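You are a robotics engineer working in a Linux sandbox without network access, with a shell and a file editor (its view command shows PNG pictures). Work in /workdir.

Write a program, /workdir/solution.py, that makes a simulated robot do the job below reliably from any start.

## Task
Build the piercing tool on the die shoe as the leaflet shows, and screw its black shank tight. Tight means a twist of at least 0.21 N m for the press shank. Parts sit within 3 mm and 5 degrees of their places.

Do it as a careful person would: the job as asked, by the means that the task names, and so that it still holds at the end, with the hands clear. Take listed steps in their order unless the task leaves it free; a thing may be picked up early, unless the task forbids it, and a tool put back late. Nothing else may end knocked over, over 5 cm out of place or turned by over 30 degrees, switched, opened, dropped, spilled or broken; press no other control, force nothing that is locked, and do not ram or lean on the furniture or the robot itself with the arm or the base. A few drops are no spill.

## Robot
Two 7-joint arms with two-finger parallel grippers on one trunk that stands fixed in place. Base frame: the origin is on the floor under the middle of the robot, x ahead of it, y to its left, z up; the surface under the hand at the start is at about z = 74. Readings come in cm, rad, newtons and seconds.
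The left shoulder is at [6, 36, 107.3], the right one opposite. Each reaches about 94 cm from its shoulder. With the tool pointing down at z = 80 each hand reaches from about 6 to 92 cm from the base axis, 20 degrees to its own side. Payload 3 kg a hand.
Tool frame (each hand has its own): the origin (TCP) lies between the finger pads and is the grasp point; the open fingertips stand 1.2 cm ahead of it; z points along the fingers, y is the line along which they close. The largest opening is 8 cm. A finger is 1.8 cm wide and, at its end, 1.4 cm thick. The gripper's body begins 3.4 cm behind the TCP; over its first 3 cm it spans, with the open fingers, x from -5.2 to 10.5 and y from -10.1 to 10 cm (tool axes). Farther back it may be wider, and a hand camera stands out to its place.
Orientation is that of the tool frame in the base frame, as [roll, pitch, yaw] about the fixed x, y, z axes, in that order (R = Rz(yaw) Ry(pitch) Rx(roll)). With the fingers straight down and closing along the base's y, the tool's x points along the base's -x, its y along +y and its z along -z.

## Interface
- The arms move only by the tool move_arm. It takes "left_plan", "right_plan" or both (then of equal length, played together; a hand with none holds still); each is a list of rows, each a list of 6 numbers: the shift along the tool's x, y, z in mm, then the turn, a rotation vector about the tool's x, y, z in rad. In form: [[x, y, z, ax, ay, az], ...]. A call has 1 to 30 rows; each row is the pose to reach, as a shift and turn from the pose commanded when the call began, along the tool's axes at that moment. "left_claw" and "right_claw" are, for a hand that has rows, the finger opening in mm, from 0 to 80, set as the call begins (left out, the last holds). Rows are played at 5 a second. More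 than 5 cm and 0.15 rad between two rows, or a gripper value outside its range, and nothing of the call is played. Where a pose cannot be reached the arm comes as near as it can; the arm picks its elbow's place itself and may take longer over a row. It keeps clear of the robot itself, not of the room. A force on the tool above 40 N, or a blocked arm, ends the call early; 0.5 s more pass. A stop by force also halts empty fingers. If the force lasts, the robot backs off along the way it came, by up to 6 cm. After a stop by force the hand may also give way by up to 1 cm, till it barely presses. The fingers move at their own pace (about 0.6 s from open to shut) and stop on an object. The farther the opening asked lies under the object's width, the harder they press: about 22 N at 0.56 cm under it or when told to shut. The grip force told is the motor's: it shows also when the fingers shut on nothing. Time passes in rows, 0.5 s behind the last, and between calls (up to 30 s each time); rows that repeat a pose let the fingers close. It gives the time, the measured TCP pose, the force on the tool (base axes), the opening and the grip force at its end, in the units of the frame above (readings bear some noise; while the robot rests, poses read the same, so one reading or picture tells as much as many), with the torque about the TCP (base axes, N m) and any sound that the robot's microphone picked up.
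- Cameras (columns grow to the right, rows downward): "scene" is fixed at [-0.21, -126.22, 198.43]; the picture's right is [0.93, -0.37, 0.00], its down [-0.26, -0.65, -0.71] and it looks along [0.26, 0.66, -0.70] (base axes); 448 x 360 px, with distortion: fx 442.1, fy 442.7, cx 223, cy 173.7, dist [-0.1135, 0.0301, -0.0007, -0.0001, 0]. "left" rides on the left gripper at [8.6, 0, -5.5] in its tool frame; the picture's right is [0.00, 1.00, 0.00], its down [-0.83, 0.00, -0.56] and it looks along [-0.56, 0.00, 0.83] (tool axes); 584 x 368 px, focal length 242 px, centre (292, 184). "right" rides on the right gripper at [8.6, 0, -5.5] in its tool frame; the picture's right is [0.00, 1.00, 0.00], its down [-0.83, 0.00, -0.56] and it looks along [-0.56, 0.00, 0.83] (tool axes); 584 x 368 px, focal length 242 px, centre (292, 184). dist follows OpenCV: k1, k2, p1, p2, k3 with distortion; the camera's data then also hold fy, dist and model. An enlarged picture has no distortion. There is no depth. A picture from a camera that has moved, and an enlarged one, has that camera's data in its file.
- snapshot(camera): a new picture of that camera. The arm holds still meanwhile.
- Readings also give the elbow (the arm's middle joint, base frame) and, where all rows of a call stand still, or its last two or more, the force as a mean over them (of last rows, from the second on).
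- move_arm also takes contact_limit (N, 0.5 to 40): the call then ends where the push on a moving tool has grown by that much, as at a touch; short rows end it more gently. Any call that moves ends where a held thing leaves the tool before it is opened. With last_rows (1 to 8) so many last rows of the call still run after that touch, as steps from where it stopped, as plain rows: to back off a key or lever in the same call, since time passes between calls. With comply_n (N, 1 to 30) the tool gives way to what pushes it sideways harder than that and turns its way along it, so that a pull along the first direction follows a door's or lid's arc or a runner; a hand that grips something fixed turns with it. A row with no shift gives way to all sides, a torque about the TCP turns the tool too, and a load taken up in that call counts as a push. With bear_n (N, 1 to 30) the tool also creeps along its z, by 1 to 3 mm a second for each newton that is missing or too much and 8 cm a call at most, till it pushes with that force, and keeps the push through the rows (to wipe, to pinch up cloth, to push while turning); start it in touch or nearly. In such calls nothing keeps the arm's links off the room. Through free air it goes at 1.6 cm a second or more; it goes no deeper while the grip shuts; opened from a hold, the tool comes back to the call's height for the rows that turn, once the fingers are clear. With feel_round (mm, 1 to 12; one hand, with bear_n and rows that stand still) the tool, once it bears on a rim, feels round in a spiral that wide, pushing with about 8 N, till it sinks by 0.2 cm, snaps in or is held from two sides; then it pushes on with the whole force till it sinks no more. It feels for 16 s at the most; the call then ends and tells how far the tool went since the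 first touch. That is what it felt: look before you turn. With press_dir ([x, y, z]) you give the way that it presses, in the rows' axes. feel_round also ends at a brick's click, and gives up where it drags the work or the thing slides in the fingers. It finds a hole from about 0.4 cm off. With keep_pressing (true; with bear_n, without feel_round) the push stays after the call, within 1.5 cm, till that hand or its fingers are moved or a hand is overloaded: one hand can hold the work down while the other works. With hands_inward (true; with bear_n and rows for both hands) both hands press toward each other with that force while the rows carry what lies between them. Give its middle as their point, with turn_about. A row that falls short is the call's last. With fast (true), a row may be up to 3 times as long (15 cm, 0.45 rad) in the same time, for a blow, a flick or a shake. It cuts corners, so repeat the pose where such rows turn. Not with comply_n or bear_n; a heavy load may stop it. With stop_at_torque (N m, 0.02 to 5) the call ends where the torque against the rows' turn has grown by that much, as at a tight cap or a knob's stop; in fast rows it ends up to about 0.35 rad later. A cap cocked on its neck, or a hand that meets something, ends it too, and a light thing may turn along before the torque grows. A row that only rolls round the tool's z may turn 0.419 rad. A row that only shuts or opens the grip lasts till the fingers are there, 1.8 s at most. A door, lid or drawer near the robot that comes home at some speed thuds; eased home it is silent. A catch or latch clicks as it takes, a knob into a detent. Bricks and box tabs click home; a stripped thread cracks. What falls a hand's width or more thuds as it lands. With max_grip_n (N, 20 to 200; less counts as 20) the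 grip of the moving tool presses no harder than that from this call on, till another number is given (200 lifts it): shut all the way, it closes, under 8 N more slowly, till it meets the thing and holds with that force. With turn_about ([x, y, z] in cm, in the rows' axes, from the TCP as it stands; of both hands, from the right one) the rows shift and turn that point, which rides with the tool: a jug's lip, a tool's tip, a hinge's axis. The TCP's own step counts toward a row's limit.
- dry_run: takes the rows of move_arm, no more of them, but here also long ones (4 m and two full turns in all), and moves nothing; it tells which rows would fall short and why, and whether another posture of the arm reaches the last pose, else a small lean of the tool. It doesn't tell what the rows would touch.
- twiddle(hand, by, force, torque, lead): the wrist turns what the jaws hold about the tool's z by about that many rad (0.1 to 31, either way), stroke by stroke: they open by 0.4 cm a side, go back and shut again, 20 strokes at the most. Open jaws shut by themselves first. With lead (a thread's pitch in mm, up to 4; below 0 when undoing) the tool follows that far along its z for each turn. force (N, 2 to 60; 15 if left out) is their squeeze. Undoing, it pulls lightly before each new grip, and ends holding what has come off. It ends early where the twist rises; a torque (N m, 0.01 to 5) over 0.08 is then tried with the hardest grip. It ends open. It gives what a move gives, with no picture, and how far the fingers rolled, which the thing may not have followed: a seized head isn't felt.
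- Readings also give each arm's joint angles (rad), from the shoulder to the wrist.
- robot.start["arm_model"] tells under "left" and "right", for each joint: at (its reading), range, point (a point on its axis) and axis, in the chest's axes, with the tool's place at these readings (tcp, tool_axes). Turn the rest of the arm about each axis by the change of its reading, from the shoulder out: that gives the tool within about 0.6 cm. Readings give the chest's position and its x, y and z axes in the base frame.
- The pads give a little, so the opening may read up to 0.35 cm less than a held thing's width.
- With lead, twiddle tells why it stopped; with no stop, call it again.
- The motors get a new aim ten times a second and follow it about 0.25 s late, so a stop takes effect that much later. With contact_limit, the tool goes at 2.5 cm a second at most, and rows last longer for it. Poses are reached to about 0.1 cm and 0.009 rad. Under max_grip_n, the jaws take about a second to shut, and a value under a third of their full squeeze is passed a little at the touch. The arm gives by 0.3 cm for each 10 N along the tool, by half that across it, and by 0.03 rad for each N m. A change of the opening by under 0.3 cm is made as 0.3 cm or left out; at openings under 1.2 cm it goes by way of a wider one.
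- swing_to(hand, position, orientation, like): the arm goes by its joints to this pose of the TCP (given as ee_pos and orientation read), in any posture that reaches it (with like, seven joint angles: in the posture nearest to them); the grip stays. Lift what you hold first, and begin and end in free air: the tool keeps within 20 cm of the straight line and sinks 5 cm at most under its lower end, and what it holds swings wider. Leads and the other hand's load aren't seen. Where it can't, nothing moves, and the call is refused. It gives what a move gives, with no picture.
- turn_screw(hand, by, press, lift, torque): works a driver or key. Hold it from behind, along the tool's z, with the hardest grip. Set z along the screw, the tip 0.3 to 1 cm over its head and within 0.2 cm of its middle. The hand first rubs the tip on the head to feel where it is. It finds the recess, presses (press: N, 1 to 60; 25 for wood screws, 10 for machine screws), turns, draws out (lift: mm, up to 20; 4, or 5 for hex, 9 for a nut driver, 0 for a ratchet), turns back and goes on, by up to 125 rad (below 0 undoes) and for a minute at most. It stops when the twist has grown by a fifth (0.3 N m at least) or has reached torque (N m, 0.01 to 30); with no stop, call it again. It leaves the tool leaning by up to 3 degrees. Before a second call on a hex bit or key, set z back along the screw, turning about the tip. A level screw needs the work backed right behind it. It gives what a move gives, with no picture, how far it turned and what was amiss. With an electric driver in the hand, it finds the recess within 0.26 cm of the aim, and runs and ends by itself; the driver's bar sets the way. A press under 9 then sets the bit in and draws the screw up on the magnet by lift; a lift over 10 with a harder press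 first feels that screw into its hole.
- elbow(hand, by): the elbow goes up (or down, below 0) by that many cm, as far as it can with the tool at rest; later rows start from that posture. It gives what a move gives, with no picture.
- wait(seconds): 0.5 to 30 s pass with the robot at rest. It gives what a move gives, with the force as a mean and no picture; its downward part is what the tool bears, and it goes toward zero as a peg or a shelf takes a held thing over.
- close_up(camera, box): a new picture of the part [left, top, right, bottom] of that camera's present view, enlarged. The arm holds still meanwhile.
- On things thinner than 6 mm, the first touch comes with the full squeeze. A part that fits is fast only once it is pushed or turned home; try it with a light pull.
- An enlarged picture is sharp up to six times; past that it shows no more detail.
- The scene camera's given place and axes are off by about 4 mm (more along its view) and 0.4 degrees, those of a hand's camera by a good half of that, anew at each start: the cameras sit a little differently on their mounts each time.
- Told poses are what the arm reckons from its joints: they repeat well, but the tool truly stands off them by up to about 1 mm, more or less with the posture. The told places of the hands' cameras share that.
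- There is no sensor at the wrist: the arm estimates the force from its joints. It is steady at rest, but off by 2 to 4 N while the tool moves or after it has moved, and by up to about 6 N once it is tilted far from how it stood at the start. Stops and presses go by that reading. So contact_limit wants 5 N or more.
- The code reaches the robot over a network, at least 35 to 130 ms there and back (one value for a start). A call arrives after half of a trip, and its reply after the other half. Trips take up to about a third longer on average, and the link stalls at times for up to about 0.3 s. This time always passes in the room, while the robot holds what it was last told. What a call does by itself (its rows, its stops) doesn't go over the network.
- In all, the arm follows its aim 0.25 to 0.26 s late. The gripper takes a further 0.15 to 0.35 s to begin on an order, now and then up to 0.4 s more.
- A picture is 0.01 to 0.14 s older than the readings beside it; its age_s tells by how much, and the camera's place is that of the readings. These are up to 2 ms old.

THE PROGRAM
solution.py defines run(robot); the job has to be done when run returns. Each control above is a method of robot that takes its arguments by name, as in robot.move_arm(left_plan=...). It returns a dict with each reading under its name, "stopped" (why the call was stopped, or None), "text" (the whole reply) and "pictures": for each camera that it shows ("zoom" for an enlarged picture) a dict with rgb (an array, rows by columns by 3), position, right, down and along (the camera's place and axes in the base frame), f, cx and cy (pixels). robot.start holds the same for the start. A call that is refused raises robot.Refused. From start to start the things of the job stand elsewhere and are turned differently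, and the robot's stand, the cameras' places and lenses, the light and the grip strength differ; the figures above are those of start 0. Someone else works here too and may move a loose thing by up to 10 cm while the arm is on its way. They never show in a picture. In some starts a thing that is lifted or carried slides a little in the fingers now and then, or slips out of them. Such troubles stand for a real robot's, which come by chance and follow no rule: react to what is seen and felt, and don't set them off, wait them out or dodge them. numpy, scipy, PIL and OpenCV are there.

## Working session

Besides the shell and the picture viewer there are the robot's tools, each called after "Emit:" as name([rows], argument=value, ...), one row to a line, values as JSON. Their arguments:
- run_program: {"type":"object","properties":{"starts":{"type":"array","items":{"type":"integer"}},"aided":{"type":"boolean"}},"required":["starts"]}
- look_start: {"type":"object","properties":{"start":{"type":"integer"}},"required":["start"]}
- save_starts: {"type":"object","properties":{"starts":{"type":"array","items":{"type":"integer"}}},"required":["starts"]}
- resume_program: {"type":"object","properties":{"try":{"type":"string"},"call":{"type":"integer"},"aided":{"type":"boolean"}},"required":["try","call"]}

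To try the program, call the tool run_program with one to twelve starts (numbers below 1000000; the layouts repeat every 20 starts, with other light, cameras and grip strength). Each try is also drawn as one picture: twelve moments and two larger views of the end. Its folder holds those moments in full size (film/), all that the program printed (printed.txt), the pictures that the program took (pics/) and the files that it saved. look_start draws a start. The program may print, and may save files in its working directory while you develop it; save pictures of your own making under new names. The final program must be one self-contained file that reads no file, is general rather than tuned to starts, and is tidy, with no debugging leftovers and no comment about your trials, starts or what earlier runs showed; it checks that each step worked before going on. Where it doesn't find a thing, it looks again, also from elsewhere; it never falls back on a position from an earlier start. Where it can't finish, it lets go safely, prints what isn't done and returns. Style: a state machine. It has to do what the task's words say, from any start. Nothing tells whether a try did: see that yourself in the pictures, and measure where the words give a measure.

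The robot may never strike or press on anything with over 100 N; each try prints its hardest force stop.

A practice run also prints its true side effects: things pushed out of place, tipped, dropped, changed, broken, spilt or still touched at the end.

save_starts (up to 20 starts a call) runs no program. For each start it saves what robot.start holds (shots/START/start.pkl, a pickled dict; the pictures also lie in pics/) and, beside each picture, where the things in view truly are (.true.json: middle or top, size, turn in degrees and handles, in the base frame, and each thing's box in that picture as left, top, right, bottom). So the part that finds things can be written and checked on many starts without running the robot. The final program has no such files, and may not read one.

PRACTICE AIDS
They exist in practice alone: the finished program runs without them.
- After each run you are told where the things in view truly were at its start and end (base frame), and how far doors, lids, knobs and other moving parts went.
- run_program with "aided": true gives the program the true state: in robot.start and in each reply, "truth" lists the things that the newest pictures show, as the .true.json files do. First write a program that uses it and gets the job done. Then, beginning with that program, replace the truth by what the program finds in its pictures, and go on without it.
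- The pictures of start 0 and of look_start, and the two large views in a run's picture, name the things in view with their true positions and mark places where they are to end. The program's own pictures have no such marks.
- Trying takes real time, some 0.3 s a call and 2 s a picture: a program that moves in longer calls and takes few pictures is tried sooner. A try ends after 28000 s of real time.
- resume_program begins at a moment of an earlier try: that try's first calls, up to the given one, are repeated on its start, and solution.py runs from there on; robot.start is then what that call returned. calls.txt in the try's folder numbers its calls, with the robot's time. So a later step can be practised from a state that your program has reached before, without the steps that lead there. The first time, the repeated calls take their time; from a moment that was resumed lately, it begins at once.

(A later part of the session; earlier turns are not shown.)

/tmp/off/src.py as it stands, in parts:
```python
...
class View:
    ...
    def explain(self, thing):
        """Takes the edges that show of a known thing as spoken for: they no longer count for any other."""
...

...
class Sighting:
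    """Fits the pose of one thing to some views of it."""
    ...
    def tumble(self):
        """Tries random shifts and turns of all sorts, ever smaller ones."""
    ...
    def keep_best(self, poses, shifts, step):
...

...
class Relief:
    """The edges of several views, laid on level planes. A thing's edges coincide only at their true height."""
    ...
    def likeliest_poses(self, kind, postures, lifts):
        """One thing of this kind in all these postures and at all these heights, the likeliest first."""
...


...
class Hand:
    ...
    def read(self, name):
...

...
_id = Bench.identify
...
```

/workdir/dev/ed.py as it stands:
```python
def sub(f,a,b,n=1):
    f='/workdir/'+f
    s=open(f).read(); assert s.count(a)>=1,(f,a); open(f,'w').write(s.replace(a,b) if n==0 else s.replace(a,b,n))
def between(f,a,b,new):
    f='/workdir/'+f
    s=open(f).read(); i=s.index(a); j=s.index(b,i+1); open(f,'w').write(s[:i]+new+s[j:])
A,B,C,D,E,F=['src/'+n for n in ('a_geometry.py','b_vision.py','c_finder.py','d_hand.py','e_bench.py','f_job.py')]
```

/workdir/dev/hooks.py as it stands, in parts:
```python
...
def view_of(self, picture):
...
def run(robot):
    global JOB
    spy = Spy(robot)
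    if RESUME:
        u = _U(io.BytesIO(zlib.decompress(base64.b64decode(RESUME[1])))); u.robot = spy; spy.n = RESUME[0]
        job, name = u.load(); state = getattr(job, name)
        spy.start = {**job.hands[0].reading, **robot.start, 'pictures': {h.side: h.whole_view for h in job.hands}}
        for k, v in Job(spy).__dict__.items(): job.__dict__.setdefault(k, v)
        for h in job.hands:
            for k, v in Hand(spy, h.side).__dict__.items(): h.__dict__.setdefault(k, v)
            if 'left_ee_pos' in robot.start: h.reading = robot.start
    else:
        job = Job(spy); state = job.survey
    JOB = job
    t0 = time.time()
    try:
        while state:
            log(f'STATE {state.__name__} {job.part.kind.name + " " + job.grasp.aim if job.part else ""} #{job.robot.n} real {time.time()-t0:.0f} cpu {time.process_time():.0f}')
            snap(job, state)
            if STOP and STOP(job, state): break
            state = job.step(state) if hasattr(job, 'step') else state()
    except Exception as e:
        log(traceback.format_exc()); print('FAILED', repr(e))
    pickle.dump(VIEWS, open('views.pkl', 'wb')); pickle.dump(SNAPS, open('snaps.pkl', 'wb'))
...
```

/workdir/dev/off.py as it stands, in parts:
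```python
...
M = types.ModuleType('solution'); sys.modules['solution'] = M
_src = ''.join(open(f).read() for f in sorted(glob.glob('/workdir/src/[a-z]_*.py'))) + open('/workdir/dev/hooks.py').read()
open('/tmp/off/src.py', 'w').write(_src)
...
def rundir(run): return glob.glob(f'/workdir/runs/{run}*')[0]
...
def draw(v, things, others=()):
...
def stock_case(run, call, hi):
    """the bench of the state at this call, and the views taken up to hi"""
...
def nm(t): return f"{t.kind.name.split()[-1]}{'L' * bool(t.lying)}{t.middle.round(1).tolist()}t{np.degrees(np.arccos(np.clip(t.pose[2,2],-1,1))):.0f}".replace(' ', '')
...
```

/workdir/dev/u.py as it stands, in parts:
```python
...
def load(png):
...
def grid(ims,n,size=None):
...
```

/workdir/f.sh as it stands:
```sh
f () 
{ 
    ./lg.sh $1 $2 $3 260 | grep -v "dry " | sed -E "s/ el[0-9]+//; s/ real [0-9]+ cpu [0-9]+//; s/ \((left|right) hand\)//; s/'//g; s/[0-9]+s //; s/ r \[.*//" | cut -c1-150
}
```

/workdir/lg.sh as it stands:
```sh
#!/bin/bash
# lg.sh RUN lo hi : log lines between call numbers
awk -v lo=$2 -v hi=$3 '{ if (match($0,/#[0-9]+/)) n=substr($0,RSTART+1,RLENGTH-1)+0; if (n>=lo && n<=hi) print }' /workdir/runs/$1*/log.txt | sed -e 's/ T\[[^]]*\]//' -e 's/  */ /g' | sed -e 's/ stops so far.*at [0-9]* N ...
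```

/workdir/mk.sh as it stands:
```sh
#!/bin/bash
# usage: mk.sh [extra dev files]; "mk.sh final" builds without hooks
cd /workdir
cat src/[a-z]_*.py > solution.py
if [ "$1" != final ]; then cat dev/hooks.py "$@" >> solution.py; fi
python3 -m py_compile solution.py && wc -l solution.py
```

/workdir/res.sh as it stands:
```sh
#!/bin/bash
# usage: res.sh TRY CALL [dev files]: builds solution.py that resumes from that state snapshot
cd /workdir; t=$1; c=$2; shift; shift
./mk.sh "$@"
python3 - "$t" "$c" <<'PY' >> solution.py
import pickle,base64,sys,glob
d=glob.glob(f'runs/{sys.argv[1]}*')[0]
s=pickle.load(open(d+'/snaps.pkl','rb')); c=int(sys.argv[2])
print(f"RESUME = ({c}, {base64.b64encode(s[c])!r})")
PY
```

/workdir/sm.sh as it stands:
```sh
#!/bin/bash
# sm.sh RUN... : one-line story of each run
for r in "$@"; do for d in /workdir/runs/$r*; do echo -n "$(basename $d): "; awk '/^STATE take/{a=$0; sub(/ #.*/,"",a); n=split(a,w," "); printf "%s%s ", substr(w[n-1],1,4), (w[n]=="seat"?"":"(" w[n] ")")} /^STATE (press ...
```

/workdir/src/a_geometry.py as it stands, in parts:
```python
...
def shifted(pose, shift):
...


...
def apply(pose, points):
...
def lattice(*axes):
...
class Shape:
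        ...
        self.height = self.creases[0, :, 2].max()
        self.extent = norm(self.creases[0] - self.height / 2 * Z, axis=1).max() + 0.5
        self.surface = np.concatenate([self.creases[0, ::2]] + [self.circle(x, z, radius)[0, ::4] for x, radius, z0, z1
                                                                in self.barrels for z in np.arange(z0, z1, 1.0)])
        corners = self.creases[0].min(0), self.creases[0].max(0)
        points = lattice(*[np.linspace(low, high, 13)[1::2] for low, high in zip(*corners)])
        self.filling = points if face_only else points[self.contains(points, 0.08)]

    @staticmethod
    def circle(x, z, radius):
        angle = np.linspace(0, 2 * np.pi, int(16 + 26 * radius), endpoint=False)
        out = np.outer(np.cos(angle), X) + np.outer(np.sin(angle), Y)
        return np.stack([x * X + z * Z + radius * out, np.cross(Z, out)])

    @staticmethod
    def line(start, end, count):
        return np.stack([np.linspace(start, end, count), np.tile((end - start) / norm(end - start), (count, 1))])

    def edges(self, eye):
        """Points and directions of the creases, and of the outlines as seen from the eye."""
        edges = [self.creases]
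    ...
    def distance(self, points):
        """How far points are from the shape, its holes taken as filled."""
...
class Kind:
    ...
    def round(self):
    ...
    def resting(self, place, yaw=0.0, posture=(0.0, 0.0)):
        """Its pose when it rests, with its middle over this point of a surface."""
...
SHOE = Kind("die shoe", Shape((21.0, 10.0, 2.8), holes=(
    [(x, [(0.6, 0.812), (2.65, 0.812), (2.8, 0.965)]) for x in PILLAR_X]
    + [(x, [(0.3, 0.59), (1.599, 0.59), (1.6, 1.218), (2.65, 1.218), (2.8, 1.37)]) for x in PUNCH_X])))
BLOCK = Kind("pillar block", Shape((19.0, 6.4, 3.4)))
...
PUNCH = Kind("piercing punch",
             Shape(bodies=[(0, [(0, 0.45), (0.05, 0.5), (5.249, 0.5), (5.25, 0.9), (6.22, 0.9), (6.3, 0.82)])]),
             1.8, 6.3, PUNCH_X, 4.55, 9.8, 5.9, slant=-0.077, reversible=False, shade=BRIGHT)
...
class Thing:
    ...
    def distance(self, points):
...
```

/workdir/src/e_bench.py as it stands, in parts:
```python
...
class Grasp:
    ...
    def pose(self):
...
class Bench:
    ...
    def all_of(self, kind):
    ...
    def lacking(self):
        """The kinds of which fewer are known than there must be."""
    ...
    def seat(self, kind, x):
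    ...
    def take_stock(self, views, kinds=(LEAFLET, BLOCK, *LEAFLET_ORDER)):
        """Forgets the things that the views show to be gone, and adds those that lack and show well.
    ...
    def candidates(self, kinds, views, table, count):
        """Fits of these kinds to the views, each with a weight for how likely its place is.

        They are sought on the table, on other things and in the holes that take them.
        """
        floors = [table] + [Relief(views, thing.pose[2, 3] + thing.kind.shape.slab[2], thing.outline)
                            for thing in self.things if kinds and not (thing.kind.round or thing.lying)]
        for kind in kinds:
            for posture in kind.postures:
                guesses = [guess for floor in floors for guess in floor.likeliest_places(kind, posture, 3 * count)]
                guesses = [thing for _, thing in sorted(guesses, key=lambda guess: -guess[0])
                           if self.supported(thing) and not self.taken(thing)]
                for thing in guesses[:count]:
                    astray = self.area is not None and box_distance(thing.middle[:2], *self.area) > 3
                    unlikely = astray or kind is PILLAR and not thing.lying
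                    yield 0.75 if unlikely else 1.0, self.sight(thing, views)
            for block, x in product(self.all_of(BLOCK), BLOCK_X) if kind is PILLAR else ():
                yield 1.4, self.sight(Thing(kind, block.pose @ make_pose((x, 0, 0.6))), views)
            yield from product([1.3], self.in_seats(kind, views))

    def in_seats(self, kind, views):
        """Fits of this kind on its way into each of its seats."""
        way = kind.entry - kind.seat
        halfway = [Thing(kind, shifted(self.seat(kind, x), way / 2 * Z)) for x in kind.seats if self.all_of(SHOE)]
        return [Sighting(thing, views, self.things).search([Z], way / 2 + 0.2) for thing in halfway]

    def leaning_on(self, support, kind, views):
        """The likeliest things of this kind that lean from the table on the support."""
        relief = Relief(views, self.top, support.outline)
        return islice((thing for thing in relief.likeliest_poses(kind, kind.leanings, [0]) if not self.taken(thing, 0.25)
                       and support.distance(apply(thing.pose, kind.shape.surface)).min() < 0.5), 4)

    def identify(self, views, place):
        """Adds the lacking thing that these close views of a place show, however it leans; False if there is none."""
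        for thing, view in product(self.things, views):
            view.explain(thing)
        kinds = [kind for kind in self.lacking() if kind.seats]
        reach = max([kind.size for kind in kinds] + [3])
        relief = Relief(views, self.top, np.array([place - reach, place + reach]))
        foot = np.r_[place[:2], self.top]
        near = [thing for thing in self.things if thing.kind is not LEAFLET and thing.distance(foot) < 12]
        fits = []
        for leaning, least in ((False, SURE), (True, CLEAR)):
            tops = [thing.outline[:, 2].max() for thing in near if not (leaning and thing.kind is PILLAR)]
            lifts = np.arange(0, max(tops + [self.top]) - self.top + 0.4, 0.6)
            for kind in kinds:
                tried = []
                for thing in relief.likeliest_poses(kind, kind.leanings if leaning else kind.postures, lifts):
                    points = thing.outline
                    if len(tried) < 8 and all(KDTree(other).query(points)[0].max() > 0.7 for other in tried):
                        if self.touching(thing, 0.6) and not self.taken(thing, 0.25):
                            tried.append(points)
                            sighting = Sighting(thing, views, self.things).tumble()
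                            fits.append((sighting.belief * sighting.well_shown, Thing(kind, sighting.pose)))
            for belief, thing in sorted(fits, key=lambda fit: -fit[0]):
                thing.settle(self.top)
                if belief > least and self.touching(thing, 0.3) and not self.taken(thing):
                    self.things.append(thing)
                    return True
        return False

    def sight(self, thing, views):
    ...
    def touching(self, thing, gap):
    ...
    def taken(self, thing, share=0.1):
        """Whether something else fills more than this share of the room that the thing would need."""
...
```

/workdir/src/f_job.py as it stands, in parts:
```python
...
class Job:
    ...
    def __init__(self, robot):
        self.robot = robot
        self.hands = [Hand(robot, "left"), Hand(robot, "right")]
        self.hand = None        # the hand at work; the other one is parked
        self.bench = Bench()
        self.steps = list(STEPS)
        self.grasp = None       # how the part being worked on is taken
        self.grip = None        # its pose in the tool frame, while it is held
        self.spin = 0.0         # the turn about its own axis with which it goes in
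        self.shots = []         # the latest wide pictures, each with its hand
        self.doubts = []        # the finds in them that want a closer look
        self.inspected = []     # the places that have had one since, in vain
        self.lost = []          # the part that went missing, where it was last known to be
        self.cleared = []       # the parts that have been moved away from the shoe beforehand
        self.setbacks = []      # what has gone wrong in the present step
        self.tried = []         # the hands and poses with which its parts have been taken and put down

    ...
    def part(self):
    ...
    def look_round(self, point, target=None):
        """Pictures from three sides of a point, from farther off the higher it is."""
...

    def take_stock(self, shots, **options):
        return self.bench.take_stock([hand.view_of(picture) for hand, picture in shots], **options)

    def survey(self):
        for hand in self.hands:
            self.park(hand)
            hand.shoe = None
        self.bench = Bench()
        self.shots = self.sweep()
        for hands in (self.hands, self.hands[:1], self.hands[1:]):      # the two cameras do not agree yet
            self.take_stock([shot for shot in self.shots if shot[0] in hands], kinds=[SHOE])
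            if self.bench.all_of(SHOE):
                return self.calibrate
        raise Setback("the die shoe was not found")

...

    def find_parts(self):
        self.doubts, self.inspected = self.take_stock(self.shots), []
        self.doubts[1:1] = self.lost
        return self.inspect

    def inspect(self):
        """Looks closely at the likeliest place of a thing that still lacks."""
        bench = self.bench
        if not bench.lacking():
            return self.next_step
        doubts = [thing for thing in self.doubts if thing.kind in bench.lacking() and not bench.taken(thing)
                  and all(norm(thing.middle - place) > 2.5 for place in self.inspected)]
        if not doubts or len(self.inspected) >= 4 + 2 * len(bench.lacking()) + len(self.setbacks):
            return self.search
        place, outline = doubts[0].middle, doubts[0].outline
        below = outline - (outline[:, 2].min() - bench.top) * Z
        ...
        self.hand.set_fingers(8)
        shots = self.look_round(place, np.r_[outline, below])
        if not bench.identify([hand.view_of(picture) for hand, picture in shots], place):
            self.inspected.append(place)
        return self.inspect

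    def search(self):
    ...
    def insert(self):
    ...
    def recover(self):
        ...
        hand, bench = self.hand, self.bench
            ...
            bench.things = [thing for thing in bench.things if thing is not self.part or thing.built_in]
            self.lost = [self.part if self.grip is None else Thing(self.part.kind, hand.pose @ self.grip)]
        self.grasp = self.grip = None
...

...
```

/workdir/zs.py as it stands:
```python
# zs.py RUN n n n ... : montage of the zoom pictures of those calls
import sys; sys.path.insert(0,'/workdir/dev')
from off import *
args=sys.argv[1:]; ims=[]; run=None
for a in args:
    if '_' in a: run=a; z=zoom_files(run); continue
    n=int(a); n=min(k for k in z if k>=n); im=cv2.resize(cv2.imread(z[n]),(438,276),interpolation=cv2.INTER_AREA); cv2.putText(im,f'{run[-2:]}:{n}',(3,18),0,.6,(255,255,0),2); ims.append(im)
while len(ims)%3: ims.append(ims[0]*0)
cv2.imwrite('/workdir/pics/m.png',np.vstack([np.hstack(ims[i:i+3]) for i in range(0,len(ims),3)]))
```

```bash
cd /workdir && cat > t12.py <<'E'
import sys,re,time; sys.path.insert(0,'/workdir/dev')
from off import *
for run,call,hi in (('040_start82',474,482),('040_start82',530,538),('040_start85',584,592),('040_start85',653,680),('040_start83',777,785)):
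    b,vs=stock_case(run,call,hi); t0=time.time()
    for t,v in product(b.things,vs): v.explain(t)
    print(run,call,len(vs),[k.name for k in b.lacking()])
    for sup in (b.shoe,b.all_of(BLOCK)[0]):
        for t in b.leaning_on(sup,PUNCH,vs):
            s=b.sight(t,vs); s1=s.belief; s.tumble()
            print('  ',sup.kind.name,nm(t),round(s1,2),round(s.belief,2))
    print('   seats',[(nm(Thing(s.kind,s.pose)),round(s.belief,2)) for s in b.in_seats(PUNCH,vs)], f'{time.time()-t0:.0f}s')
b,vs=stock_case('040_start83',793,801)
for t,v in product(b.things,vs): v.explain(t)
print(len(vs),'   seats',[(nm(Thing(s.kind,s.pose)),round(s.belief,2),s.well_shown,[e.shape[1] for _,e in s.shown], round(s.tumble().belief,2)) for s in b.in_seats(PUNCH,vs)])
E
python3 t12.py
```

```text
040_start82 474 3 ['piercing punch']
   die shoe punchL[44.8,12.5,76.0]t58 0.3 0.46
   die shoe punchL[44.8,12.7,75.4]t102 0.07 0.03
   die shoe punchL[44.6,12.7,75.4]t102 0.01 0.07
   die shoe punch[52.0,10.3,76.9]t29 0.14 0.13
   pillar block punch[60.1,33.2,76.5]t44 0.47 0.57
   pillar block punch[58.9,25.8,76.9]t29 0.18 0.27
   pillar block punchL[59.5,15.2,77.2]t160 0.12 0.2
   pillar block punch[58.7,26.0,76.9]t29 0.16 0.12
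   seats [('punch[47.0,2.8,85.8]t0', np.float64(0.02)), ('punch[47.0,-2.8,83.3]t0', np.float64(0.01))] 5s
040_start82 530 3 ['piercing punch']
   die shoe punchL[45.2,12.6,76.1]t58 0.33 0.48
   die shoe punchL[44.6,12.4,75.6]t102 -0.07 0.06
   die shoe punchL[44.6,12.4,75.6]t102 -0.08 0.05
   die shoe punchL[45.6,12.6,76.1]t58 0.27 0.49
   pillar block punch[61.0,33.2,76.7]t44 0.21 0.33
   pillar block punch[60.8,33.2,76.7]t44 0.27 0.27
   pillar block punch[60.4,33.2,76.7]t44 0.2 0.59
   pillar block punch[60.0,33.4,76.7]t44 0.25 0.66
   seats [('punch[47.0,2.8,83.5]t0', np.float64(0.0)), ('punch[47.0,-2.8,86.7]t0', np.float64(-0.01))] 5s
040_start85 584 3 ['piercing punch']
   die shoe punchL[58.5,-13.3,75.3]t73 0.17 0.25
   die shoe punchL[57.3,-11.1,76.1]t116 0.23 0.24
   die shoe punchL[57.9,-7.5,75.5]t102 -0.0 -0.04
   die shoe punchL[57.7,-14.9,74.8]t87 0.07 0.09
   pillar block punchL[60.1,13.7,77.2]t160 0.11 0.12
   pillar block punchL[64.7,12.3,75.3]t73 0.14 0.2
   pillar block punchL[60.3,13.5,77.2]t160 0.11 0.12
   pillar block punchL[66.1,12.7,75.5]t102 0.05 0.18
   seats [('punch[52.0,-2.2,84.6]t0', np.float64(0.01)), ('punch[52.0,-7.8,83.3]t0', np.float64(0.01))] 6s
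040_start85 653 12 ['piercing punch']
   die shoe punchL[58.5,-13.3,75.3]t73 0.19 0.15
   die shoe punchL[57.9,-7.3,75.5]t102 -0.02 -0.01
   die shoe punchL[58.3,-7.1,75.5]t102 0.04 0.05
   die shoe punchL[58.3,-14.1,75.3]t73 0.03 0.0
   pillar block punch[62.5,31.3,76.9]t29 0.1 0.17
   pillar block punchL[63.5,33.3,75.5]t102 0.22 0.24
   pillar block punch[62.5,31.3,76.9]t29 0.1 0.15
   pillar block punch[61.5,31.5,76.9]t29 0.02 0.19
   seats [('punch[52.0,-2.2,82.3]t0', np.float64(0.01)), ('punch[52.0,-7.8,83.3]t0', np.float64(0.01))] 8s
040_start83 777 3 ['piercing punch']
   die shoe punchL[36.2,5.7,74.8]t87 0.11 0.24
   die shoe punchL[36.2,5.7,74.8]t87 0.11 0.24
   die shoe punchL[47.8,-10.5,76.1]t58 0.06 0.03
   die shoe punchL[47.8,-0.7,76.7]t131 -0.0 -0.03
   pillar block punchL[52.2,16.8,77.3]t160 0.21 0.2
   pillar block punchL[56.0,16.2,75.5]t102 0.13 0.14
   pillar block punchL[56.2,16.0,75.5]t102 0.13 0.15
   pillar block punchL[56.6,15.6,75.5]t102 0.05 0.0
   seats [('punch[42.1,-2.2,82.2]t0', np.float64(0.16)), ('punch[42.1,-7.8,87.5]t0', np.float64(0.03))] 6sTraceback (most recent call last):
  File "/workdir/t12.py", line 12, in <module>
    b,vs=stock_case('040_start83',793,801)
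         ~~~~~~~~~~^^^^^^^^^^^^^^^^^^^^^^^
  File "/workdir/dev/off.py", line 56, in stock_case
    job = snapshot(run, call); b = job.bench
  File "/workdir/dev/off.py", line 14, in snapshot
    u = M._U(io.BytesIO(zlib.decompress(s[call]))); u.robot = types.SimpleNamespace(n=0)
                                        ~^^^^^^
KeyError: 793
```

```bash
cd /workdir && grep -E "STATE|IDENT" runs/040_start83/log.txt | awk '/#777/,/#853/' | cut -c1-60 | head -12; cat > t12.py <<'E'
import sys,re,time; sys.path.insert(0,'/workdir/dev')
from off import *
keys=sorted(pickle.load(open(rundir('040_start83')+'/snaps.pkl','rb'))); print([k for k in keys if 777<=k<=900])
k=[k for k in keys if k>785][0]
for a,bb in ((k,k+9),(880,888)):
  b,vs=stock_case('040_start83',a,bb)
  for t,v in product(b.things,vs): v.explain(t)
  print(len(vs),'   seats',[(nm(Thing(s.kind,s.pose)),round(s.belief,2),s.well_shown,[e.shape[1] for _,e in s.shown], round(s.search([X,Y,Z],.15).belief,2),nm(Thing(s.kind,s.pose)), round(s.tumble().belief,2)) for s in b.in_seats(PUNCH,vs)])
  if a==k: cv2.imwrite('/workdir/pics/m.png',grid([draw(v,[Thing(PUNCH,b.seat(PUNCH,-2.8))],b.things) for v in vs],3))
E
python3 t12.py
```

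```text
STATE recover piercing punch seat #777 real 1968 cpu 397
STATE find_parts  #785 real 1976 cpu 397
STATE inspect  #785 real 1983 cpu 403
  IDENT [53.7 28.3 80.6]
STATE inspect  #794 real 2006 cpu 411
  IDENT [42.1 -2.2 88.9]
STATE inspect  #802 real 2036 cpu 425
  IDENT [32.1 12.8 74.7] piercing punch [31.8 12.9 74.7] axi
STATE inspect  #810 real 2062 cpu 437
  IDENT [53.  24.3 80.6]
STATE inspect  #818 real 2084 cpu 445
  IDENT [ 27.  -18.4  77.2]
[777, 785, 794, 802, 810, 818, 826, 834, 842, 853, 880, 888, 889, 892, 898]
3    seats [('punch[42.0,-2.2,81.9]t0', np.float64(0.44), True, [114, 113, 115], np.float64(0.48), 'punch[42.0,-2.2,81.9]t0', np.float64(0.46)), ('punch[42.0,-7.8,87.5]t0', np.float64(0.06), True, [141, 158, 173], np.float64(0.05), 'punch[42.1,-7.9,87.4]t0', np.float64(0.06))]
3    seats [('punch[42.1,-2.2,81.9]t0', np.float64(0.45), True, [114, 111, 115], np.float64(0.47), 'punch[42.1,-2.2,81.8]t0', np.float64(0.5)), ('punch[42.1,-7.8,85.0]t0', np.float64(0.02), True, [119, 126, 130], np.float64(0.02), 'punch[42.0,-7.7,85.2]t0', np.float64(0.1))]
```

View /workdir/pics/m.png

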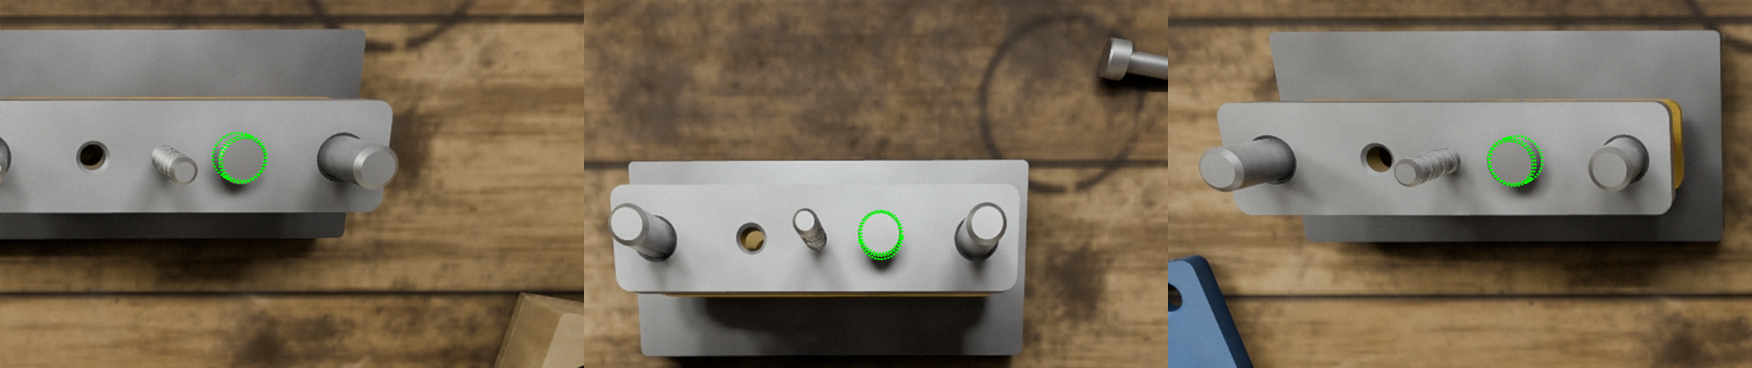

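```bash
cd /workdir && cat > /tmp/e2.py <<'E'
import sys; sys.path.insert(0,'/workdir/dev')
from ed import *
sub(E, '''        fits = []
        for leaning, least in''', '''        fits = [(weight * sighting.belief * sighting.well_shown, Thing(kind, sighting.pose))
                for kind in kinds for weight, sighting in self.in_seats(kind, views)]
        for leaning, least in''')
sub(E, "yield from product([1.3], self.in_seats(kind, views))", "yield from self.in_seats(kind, views)")
between(E, "    def in_seats(", "    def identify(", '''    def in_seats(self, kind, views):
        way = kind.entry - kind.seat
        for x in kind.seats if self.all_of(SHOE) else ():
            halfway = Thing(kind, shifted(self.seat(kind, x), way / 2 * Z))
            yield 1.3, Sighting(halfway, views, self.things).search([Z], way / 2 + 0.2)

    def leaning_on(self, support, kind, views):
        """The likeliest thing of this kind that leans from the table on the support, or None."""
        for thing in Relief(views, self.top, support.outline).likeliest_poses(kind, kind.leanings, [0]):
            if support.distance(apply(thing.pose, kind.shape.surface)).min() < 0.5 and not self.taken(thing, 0.25):
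                return thing
        return None

''')
between(F, "    def take_stock(self, shots", "    def survey(", '''    @staticmethod
    def views_of(shots):
        return [hand.view_of(picture) for hand, picture in shots]

''')
sub(F, "self.take_stock([shot for shot in self.shots if shot[0] in hands], kinds=[SHOE])", "self.bench.take_stock(self.views_of(shot for shot in self.shots if shot[0] in hands), [SHOE])")
between(F, "    def find_parts(", "    def inspect(", '''    def find_parts(self):
        bench, views = self.bench, self.views_of(self.shots)
        self.doubts, self.inspected = bench.take_stock(views), []
        if self.lost and self.lost.kind in bench.lacking():
            leaning = [bench.leaning_on(support, self.lost.kind, views) for support in (bench.shoe, *bench.all_of(BLOCK))]
            self.doubts[2:2] = filter(None, leaning)
            self.doubts.insert(1, self.lost)
        return self.inspect

''')
sub(F, '''        shots = self.look_round(place, np.r_[outline, below])
        if not bench.identify([hand.view_of(picture) for hand, picture in shots], place):''', '''        if not bench.identify(self.views_of(self.look_round(place, np.r_[outline, below])), place):''')
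sub(F, "self.lost = []          #", "self.lost = None        #")
sub(F, "self.lost = [self.part if self.grip is None else Thing(self.part.kind, hand.pose @ self.grip)]", "self.lost = self.part if self.grip is None else Thing(self.part.kind, hand.pose @ self.grip)")
E
python3 /tmp/e2.py; grep -n "take_stock" src/*.py dev/*.py; sed -i 's/^def run(robot):\n    global JOB//' dev/hooks.py; python3 - <<'E'
s=open('/workdir/dev/hooks.py').read()
s=s.replace("        for h in job.hands:\n            for k, v in Hand","        if isinstance(job.lost, list): job.lost = job.lost[0] if job.lost else None\n        for h in job.hands:\n            for k, v in Hand")
open('/workdir/dev/hooks.py','w').write(s)
E
cat dev/noscrew.py; ./res.sh 040_start82 474 dev/noscrew.py; python3 t7.py
```

```text
src/e_bench.py:148:    def take_stock(self, views, kinds=(LEAFLET, BLOCK, *LEAFLET_ORDER)):
src/f_job.py:152:            self.bench.take_stock(self.views_of(shot for shot in self.shots if shot[0] in hands), [SHOE])
src/f_job.py:175:        self.doubts, self.inspected = bench.take_stock(views), []
dev/aid.py:1:def take_stock(self, shots, kinds=None):
dev/aid.py:23:Job.take_stock = take_stock
dev/hooks.py:117:_ts = Bench.take_stock
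dev/hooks.py:123:Bench.take_stock = ts
dev/off.py:60:Bench.take_stock = M._ts
_STOP = STOP
STOP = lambda job, state: _STOP(job, state) or state.__name__ == 'screw'
1995 solution.py
035_start37 465 3 [23, 23, 23] 12s [('plate[39.5,-20.8,76.8]t7', np.float64(0.88))]
035_start37 457 3 [17, 16, 17] 11s [('plate[39.5,-20.8,76.8]t5', np.float64(0.84))]
035_start41 90 3 [42, 41, 42] 8s [('button[46.6,7.9,77.4]t0', np.float64(0.69))]
035_start42 694 3 [37, 37, 37] 7s [('springL[57.2,7.9,75.6]t90', np.float64(0.53))]
035_start37 68 3 [34, 32, 33] 11s [('shankL[33.8,-8.4,75.4]t94', np.float64(0.54))]
035_start42 547 3 [34, 34, 34] 4s [('springL[27.9,11.6,75.6]t90', np.float64(0.71))]
035_start43 176 3 [12, 12, 12] 4s [('button[37.1,-3.1,78.0]t0', np.float64(0.85))]
035_start43 755 3 [11, 12, 11] 17s []
```

Emit:
resume_program(try="040_start82", call=474)

```text
start 82: the program ran to its end; ended at 1096 s after 168 calls; force stops 0; side effects: die shank is still touched; picture: runs/041_start82/film.png
truly, at the start (base frame, cm): guide pillar middle [61.1, 32.0, 80.8], turned -88.0 degrees; die button middle [34.2, 28.4, 75.2], turned 28.0 degrees; bronze pillar collar middle [36.1, 5.0, 74.8], turned -49.0 degrees; red rubber spring middle [49.1, 19.4, 75.5], turned -140.0 degrees; piercing punch middle [58.3, 5.0, 77.1], turned -117.0 degrees; guide pillar middle [61.2, 27.2, 80.8], turned -88.0 degrees; die button middle [47.4, 33.9, 75.2], turned -85.0 degrees; bronze pillar collar middle [54.3, 34.6, 74.8], turned -83.0 degrees; red rubber spring middle [46.2, 27.8, 75.5], turned -129.0 degrees; piercing punch middle [40.0, 20.8, 77.1], turned -164.0 degrees; yellow stripper plate middle [34.1, -26.1, 74.5], turned 104.0 degrees; punch plate middle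 [44.6, -22.0, 76.6], turned -77.0 degrees; blue top plate middle [52.5, -25.0, 74.6], turned -90.0 degrees; press shank middle [60.5, -30.5, 75.4], turned 58.0 degrees; die shoe middle [47.0, 0.0, 75.4], turned -90.0 degrees; pillar block middle [61.3, 24.8, 75.7], turned -88.0 degrees
truly, at the end (base frame, cm): guide pillar middle [47.0, -7.0, 80.8], turned -67.0 degrees; bronze pillar collar middle [47.0, -7.0, 77.6], turned 9.0 degrees; red rubber spring middle [47.0, 7.0, 80.9], turned -74.0 degrees; piercing punch middle [46.9, 2.8, 81.8], turned -46.0 degrees; guide pillar middle [47.0, 7.0, 80.8], turned -30.0 degrees; die button middle [47.0, -2.8, 76.9], turned -69.0 degrees; bronze pillar collar middle [47.0, 7.0, 77.6], turned -68.0 degrees; red rubber spring middle [47.0, -7.0, 80.9], turned -154.0 degrees; piercing punch middle [46.9, -2.7, 81.8], turned 120.0 degrees; yellow stripper plate middle [47.0, 0.0, 78.9], turned 90.0 degrees; punch plate middle [46.9, 0.0, 85.0], turned -90.0 degrees; blue top plate middle [46.9, 0.0, 85.5], turned -90.0 degrees; press shank middle [46.9, 0.0, 88.7], turned 70.0 degrees; die shoe middle [47.0, 0.0, 75.4], turned -90.0 degrees; leaflet middle [76.9, 2.6, 87.3], turned -91.0 degrees; pillar block middle [61.3, 24.8, 75.7], turned -88.0 degrees
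```

```bash
cd /workdir && ./sm.sh 041; . ./f.sh; f 041_start82 474 600 | grep -vE "^ *#|STATE inspect" | head -30; ./res.sh 040_start85 584 dev/noscrew.py
```

```text
041_start82: i i i punc punc(move) punc(stand) punc plat shan(move) shan(stand) shan 
STATE recover piercing punch seat #474
STATE find_parts #482
 STOCK gone new doubts punch[58.9,28.2,80.5] punch[31.5,-12.2,77.1] punch[59.1,24.2,80.5] punchL[41.5,-13.9,74.7]
 IDENT [58.9 28.2 80.5]
 IDENT [44. 10.5 91.9] piercing punch [44.8 12.5 76.4] axis [ 0.12 -0.77 0.63]
STATE next_step #499
STATE approach piercing punch seat #500
 SEE measure piercing punch sc 0.86 n [169] at [58.29 4.98 74.08] d [0.01 0.07 0. ]
STATE take piercing punch seat #503
 SEE measure piercing punch sc 0.86 n [173] at [58.3 5. 74.08] d [0.01 0.02 0.01]
STATE carry piercing punch seat #509
STATE line_up piercing punch seat #511
 GRIP [-0.07 0.04 6.33] was [0.01 0. 6.31] turn [-1.36 -0.05 0. ]
STATE insert piercing punch seat #514
STATE check piercing punch seat #517
 SEE height_over_seat piercing punch sc 0.70 n [115] at [47.03 2.78 78.68] d [-0. 0. 0.06]
STATE next_step piercing punch seat #518
STATE approach piercing punch move #519
 SEE measure piercing punch sc 0.58 n [179] at [44.38 15.01 74.42] d [-0.01 0.04 -0.01]
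STATE take piercing punch move #522
 SEE measure piercing punch sc 0.63 n [194] at [44.34 15.04 74.42] d [-0.04 0.03 0. ]
STATE put_down piercing punch move #528
STATE next_step piercing punch move #534
STATE approach piercing punch stand #537
 SEE measure piercing punch sc 0.80 n [176] at [45.21 27.19 74.42] d [ 0.03 0.49 -0.01]
STATE take piercing punch stand #541
 SEE measure piercing punch sc 0.78 n [163] at [45.18 27.18 74.42] d [-0.03 -0.01 -0. ]
STATE put_down piercing punch stand #547
STATE next_step piercing punch stand #552
STATE approach piercing punch seat #553
1995 solution.py
```

Emit:
resume_program(try="040_start85", call=584)

```text
start 85: the program ran to its end; ended at 2521 s after 673 calls; force stops 0; side effects: none; picture: runs/042_start85/film.png
truly, at the start (base frame, cm): guide pillar middle [62.8, 30.0, 80.8], turned -92.0 degrees; die button middle [60.5, 40.5, 75.2], turned 143.0 degrees; bronze pillar collar middle [77.1, 27.3, 74.8], turned 156.0 degrees; red rubber spring middle [44.2, 38.2, 75.5], turned 172.0 degrees; piercing punch middle [36.6, 22.0, 77.1], turned -61.0 degrees; guide pillar middle [62.6, 25.2, 80.8], turned -92.0 degrees; die button middle [43.2, -2.8, 75.2], turned -5.0 degrees; bronze pillar collar middle [53.9, 17.7, 74.8], turned -162.0 degrees; red rubber spring middle [53.1, 10.7, 75.5], turned 78.0 degrees; piercing punch middle [47.7, 13.1, 77.1], turned -164.0 degrees; yellow stripper plate middle [38.6, -28.9, 74.5], turned 74.0 degrees; punch plate middle [48.2, -29.8, 76.6], turned -98.0 degrees; blue top plate middle [63.0, -29.2, 74.6], turned 131.0 degrees; press shank middle [42.2, -12.8, 75.4], turned -143.0 degrees; leaflet middle [85.1, -11.8, 87.3], turned -82.0 degrees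; die shoe middle [52.0, -5.0, 75.4], turned -90.0 degrees
truly, at the end (base frame, cm): guide pillar middle [52.0, -12.0, 80.8], turned -131.0 degrees; die button middle [52.0, -2.2, 76.8], turned -166.0 degrees; bronze pillar collar middle [52.0, 2.0, 77.6], turned -160.0 degrees; guide pillar middle [52.0, 2.0, 80.8], turned -30.0 degrees; bronze pillar collar middle [52.0, -12.0, 77.6], turned -11.0 degrees; red rubber spring middle [52.0, -12.0, 80.9], turned 137.0 degrees; piercing punch middle [57.5, -11.2, 77.0], turned 70.0 degrees; yellow stripper plate middle [52.0, -5.0, 78.9], turned 90.0 degrees; punch plate middle [52.1, -5.0, 85.0], turned -90.0 degrees; blue top plate middle [63.0, -29.2, 74.6], turned 131.0 degrees; press shank middle [34.9, -7.0, 75.4], turned 163.0 degrees; pillar block middle [62.5, 22.8, 75.7], turned -92.0 degrees; die shoe middle [52.0, -5.0, 75.4], turned -90.0 degrees
```

```bash
cd /workdir && ./sm.sh 042; . ./f.sh; f 042_start85 584 700 | grep -vE "^ *#" | cut -c1-170| head -30; python3 zs.py 042_start85 605 607 609 612 615 617
```

```text
042_start85: i i i i i i i i s i i i i i i i i i s i i i i i i i i i i s i i i i i i i i i i i s i i i i i i i i i s i i i i i i i i i i i i i s 
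STATE recover piercing punch seat #584
STATE find_parts #592
 STOCK gone new doubts punch[60.1,21.1,80.5] punch[60.3,25.2,80.5] punch[51.1,-40.8,77.1] punchL[56.2,-11.1,77.5]
STATE inspect #592
 IDENT [60.1 21.1 80.5]
STATE inspect #602
 IDENT [52. -7.8 93.2]
STATE inspect #612
 IDENT [60.3 25.2 80.5]
STATE inspect #620
 IDENT [ 58.5 -13.3 75.3]
STATE inspect #634
 IDENT [66.1 12.7 75.5]
STATE inspect #642
 IDENT [ 51.1 -40.8 77.1]
STATE inspect #651
 IDENT [ 56.2 -11.1 77.5]
STATE inspect #659
STATE search #659
STATE find_parts #686
 STOCK gone new doubts punch[61.0,25.9,80.5] punch[31.3,-33.3,77.1] punchL[47.2,43.4,74.7] punchL[60.8,36.2,74.7]
STATE inspect #686
 IDENT [61. 25.9 80.5]
STATE inspect #694
```

View /workdir/pics/m.png

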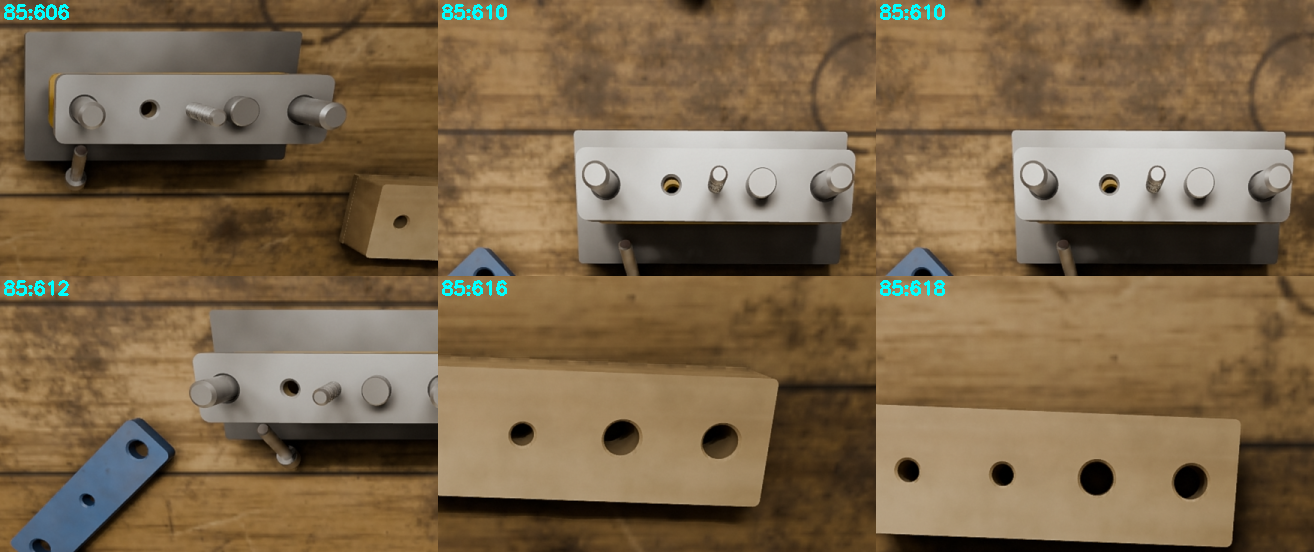

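```bash
cd /workdir && cat > t12.py <<'E'
import sys,re,time; sys.path.insert(0,'/workdir/dev')
from off import *
ims=[]
_t=Sighting.tumble
def tb(s):
    a=nm(Thing(s.kind,s.pose)); _t(s); print('   ',a,'->',nm(Thing(s.kind,s.pose)),round(s.belief,2),s.well_shown); return s
Sighting.tumble=tb
for a,bb,place in ((620,634,(58.5,-13.3,75.3)),(651,659,(56.2,-11.1,77.5))):
  b,vs=stock_case('042_start85',a,bb); n=len(b.things)
  print(M._id(b,vs,np.array(place)))
  best=None
  for tilt in (2.3,2.5,2.7):
    for yaw in (0.3,0.0,-.3,1.2):
      t=Thing(PUNCH,PUNCH.resting((57.5,-11.2,74),yaw,(tilt,0))); s=_t(Sighting(t,vs,b.things[:n]))
      if best is None or s.belief>best.belief: best=s
  t=Thing(PUNCH,best.pose); print('best',nm(t),best.belief,best.score,t.pose[:3,2],b.touching(t,.3),b.taken(t))
  ims+=[draw(v,[t],b.things[:n]) for v in vs]
cv2.imwrite('/workdir/pics/m.png',grid(ims,3))
E
python3 t12.py
```

```text
    punchL[58.6,-13.8,75.3]t86 -> punchL[58.8,-13.7,75.1]t98 0.19 True
    punchL[58.6,-13.8,74.7]t86 -> punchL[59.0,-13.6,74.3]t86 0.2 True
    punchL[59.6,-7.0,74.7]t86 -> punchL[59.9,-7.2,75.2]t93 0.05 True
    punchL[60.2,-13.4,74.7]t86 -> punchL[60.3,-13.4,74.7]t84 0.2 True
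    punchL[58.8,-13.8,75.9]t86 -> punchL[58.8,-13.7,74.9]t93 0.14 True
    punchL[57.8,-14.8,74.7]t86 -> punchL[57.7,-14.9,74.4]t88 0.06 True
    punchL[56.8,-11.4,77.7]t86 -> punchL[57.2,-11.3,76.9]t74 -0.02 True
    punchL[56.2,-8.0,77.1]t86 -> punchL[56.4,-8.7,76.9]t84 0.12 True
    punchL[58.6,-10.6,77.2]t160 -> punchL[58.5,-10.6,77.6]t163 0.03 True
    punchL[60.4,-13.4,75.5]t102 -> punchL[60.3,-13.6,75.3]t98 0.22 True
    punchL[59.0,-11.0,77.2]t175 -> punchL[59.0,-11.0,76.9]t173 0.11 True
    punchL[58.6,-11.6,77.2]t160 -> punchL[58.4,-11.5,77.3]t161 0.1 True
    punchL[58.8,-13.8,75.4]t87 -> punchL[58.8,-13.7,75.1]t98 0.2 True
    punchL[59.4,-11.0,77.2]t175 -> punchL[59.1,-10.8,77.9]t175 0.12 True
    punchL[60.2,-13.4,74.8]t87 -> punchL[60.2,-13.7,75.2]t95 0.22 True
    punchL[58.2,-11.6,77.0]t146 -> punchL[57.8,-11.6,77.6]t155 0.04 True
False
best punchL[57.5,-11.2,77.0]t143 0.5232595308667869 0.5783795354687942 [ 0.6   0.06 -0.8 ] True False
    punchL[57.9,-14.8,74.7]t86 -> punchL[57.8,-14.9,74.0]t87 0.06 True
    punchL[58.6,-7.0,74.7]t86 -> punchL[58.8,-7.0,74.2]t108 0.04 True
    punchL[59.0,-7.2,74.7]t86 -> punchL[58.5,-7.0,74.9]t71 0.05 True
    punchL[58.6,-13.6,74.7]t86 -> punchL[58.9,-13.6,74.4]t80 0.1 True
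    punchL[59.4,-7.0,74.7]t86 -> punchL[59.8,-7.2,75.5]t100 -0.17 True
    punchL[58.4,-13.8,75.3]t86 -> punchL[58.5,-13.8,75.3]t88 0.14 True
    punchL[60.3,-13.4,74.7]t86 -> punchL[60.3,-13.5,74.3]t89 0.21 True
    punchL[59.3,-7.0,75.3]t86 -> punchL[59.6,-7.1,75.3]t90 -0.01 True
    punchL[58.6,-11.6,77.2]t160 -> punchL[58.6,-11.5,76.9]t159 0.08 True
    punchL[57.0,-11.2,76.1]t102 -> punchL[57.2,-11.4,75.8]t99 0.1 True
    punchL[58.9,-7.0,75.5]t102 -> punchL[58.5,-7.0,74.7]t120 0.0 True
    punchL[59.4,-11.2,77.2]t175 -> punchL[59.1,-11.1,77.7]t179 0.17 True
    punchL[58.4,-10.6,77.2]t160 -> punchL[58.6,-10.8,76.6]t159 0.1 True
    punchL[57.9,-10.6,77.0]t146 -> punchL[58.1,-11.2,77.6]t157 0.04 True
    punchL[60.0,-13.6,75.5]t102 -> punchL[60.2,-13.6,75.8]t111 0.13 True
    punchL[59.0,-11.2,77.2]t175 -> punchL[58.9,-11.1,77.7]t176 0.08 True
False
best punchL[57.5,-11.2,76.9]t143 0.5267297739624187 0.6050966092593538 [ 0.6   0.06 -0.8 ] True False
```

View /workdir/pics/m.png

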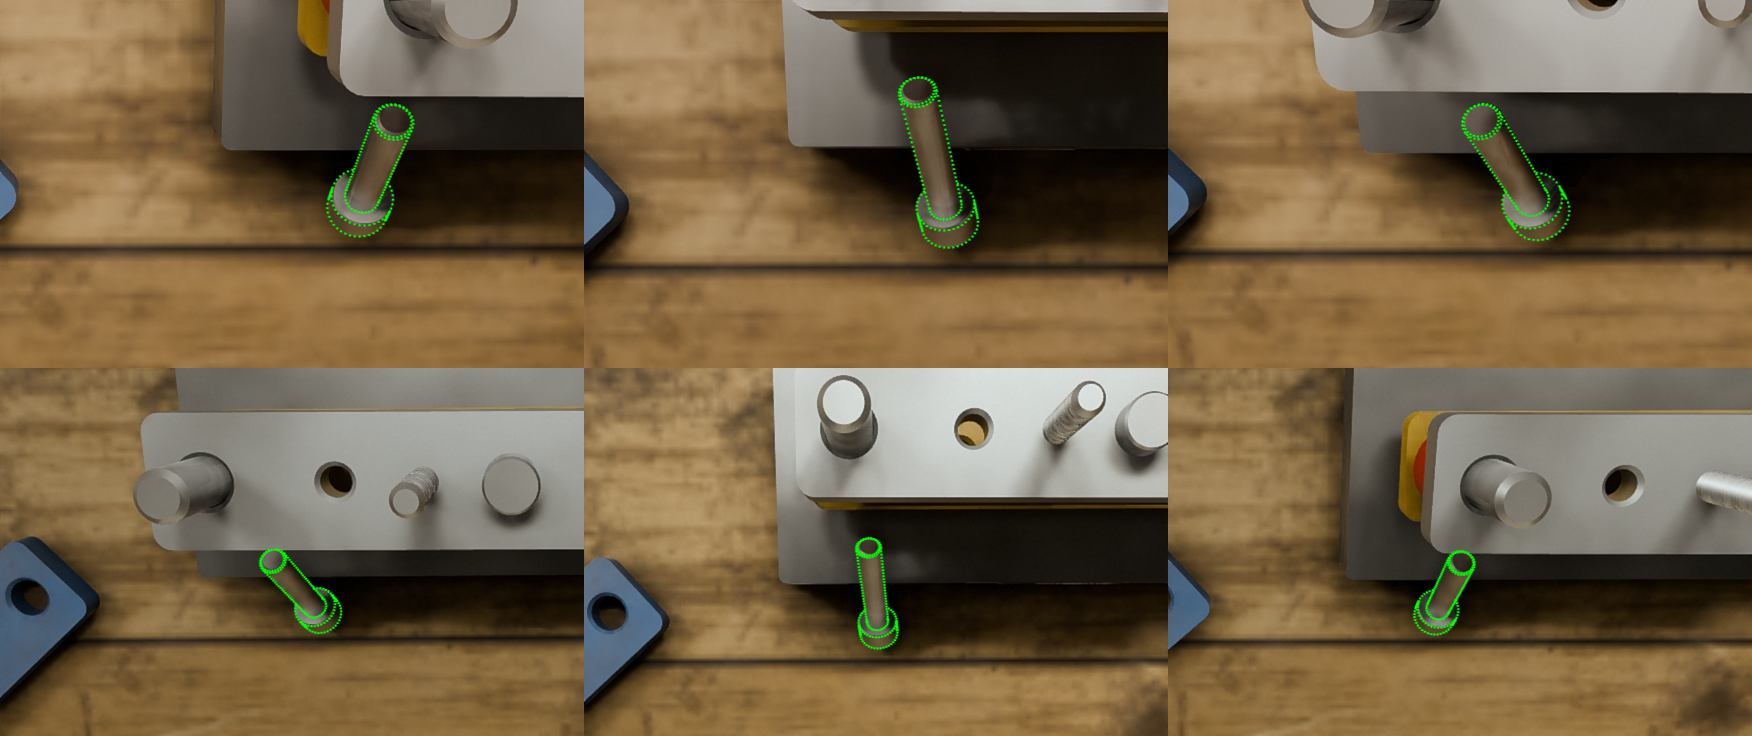

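```bash
cd /workdir && cat > t12.py <<'E'
import sys,re,time; sys.path.insert(0,'/workdir/dev')
from off import *
for run,a,bb,place,true in (('042_start85',620,634,(58.5,-13.3,75.3),1),('042_start85',651,659,(56.2,-11.1,77.5),1)):
  b,vs=stock_case(run,a,bb); n=len(b.things); place=np.array(place)
  for t,v in product(b.things,vs): v.explain(t)
  T=Thing(PUNCH,PUNCH.resting((57.5,-11.2,74),0.1,(2.5,0)))
  relief = Relief(vs, b.top, np.array([place - 3.2, place + 3.2]))
  for lifts in ([0],np.arange(0,13,.6)):
    t0=time.time(); tried=[]; out=[]
    for i,thing in enumerate(relief.likeliest_poses(PUNCH,PUNCH.leanings,lifts)):
        pts=thing.outline
        if all(KDTree(o).query(pts)[0].max()>.7 for o in tried) and b.touching(thing,.6) and not b.taken(thing,.25):
            tried.append(pts); e=KDTree(T.outline).query(pts)[0].max()
            s=Sighting(thing,vs,b.things); q=s.score; s.keep_best([s.pose],lattice(*[np.arange(-2,3)*.2]*3),.2)
            out.append((len(tried),i,round(e,1),round(q,2),round(s.score,2)))
            if len(tried)==60: break
    print(len(tried),[o for o in out if o[2]<1.3],sorted(out,key=lambda o:-o[4])[:5],time.time()-t0)
E
python3 t12.py | sed 's/np.float64//g'
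```

```text
60 [(21, 33, (1.1), (0.16), (0.15)), (25, 38, (0.3), (0.05), (0.09)), (56, 103, (1.0), (-0.1), (-0.04))] [(7, 7, (5.2), (0.2), (0.19)), (2, 1, (5.2), (0.17), (0.17)), (5, 5, (4.9), (0.17), (0.17)), (32, 51, (4.6), (0.17), (0.17)), (40, 71, (2.3), (0.19), (0.17))] 4.707323789596558
60 [(11, 22, (0.8), (0.13), (0.09)), (25, 64, (1.1), (0.16), (0.15)), (50, 143, (0.8), (0.13), (0.14))] [(8, 11, (5.2), (0.2), (0.19)), (13, 27, (3.2), (0.19), (0.18)), (60, 181, (6.6), (0.14), (0.18)), (2, 2, (5.2), (0.17), (0.17)), (5, 8, (4.9), (0.17), (0.17))] 10.03512167930603
60 [(23, 42, (0.9), (-0.09), (-0.01)), (32, 59, (0.4), (0.08), (0.06)), (36, 64, (1.0), (0.2), (0.26))] [(36, 64, (1.0), (0.2), (0.26)), (45, 77, (3.7), (0.14), (0.26)), (11, 19, (4.5), (0.05), (0.24)), (21, 39, (4.7), (0.19), (0.18)), (55, 96, (3.0), (0.14), (0.18))] 4.559412240982056
60 [(32, 105, (0.7), (0.24), (0.2)), (34, 110, (0.9), (-0.09), (-0.01)), (44, 145, (0.9), (0.06), (0.33)), (51, 174, (1.0), (0.2), (0.26))] [(44, 145, (0.9), (0.06), (0.33)), (51, 174, (1.0), (0.2), (0.26)), (13, 35, (4.5), (0.05), (0.24)), (32, 105, (0.7), (0.24), (0.2)), (31, 104, (4.7), (0.19), (0.18))] 10.38852834701538
```

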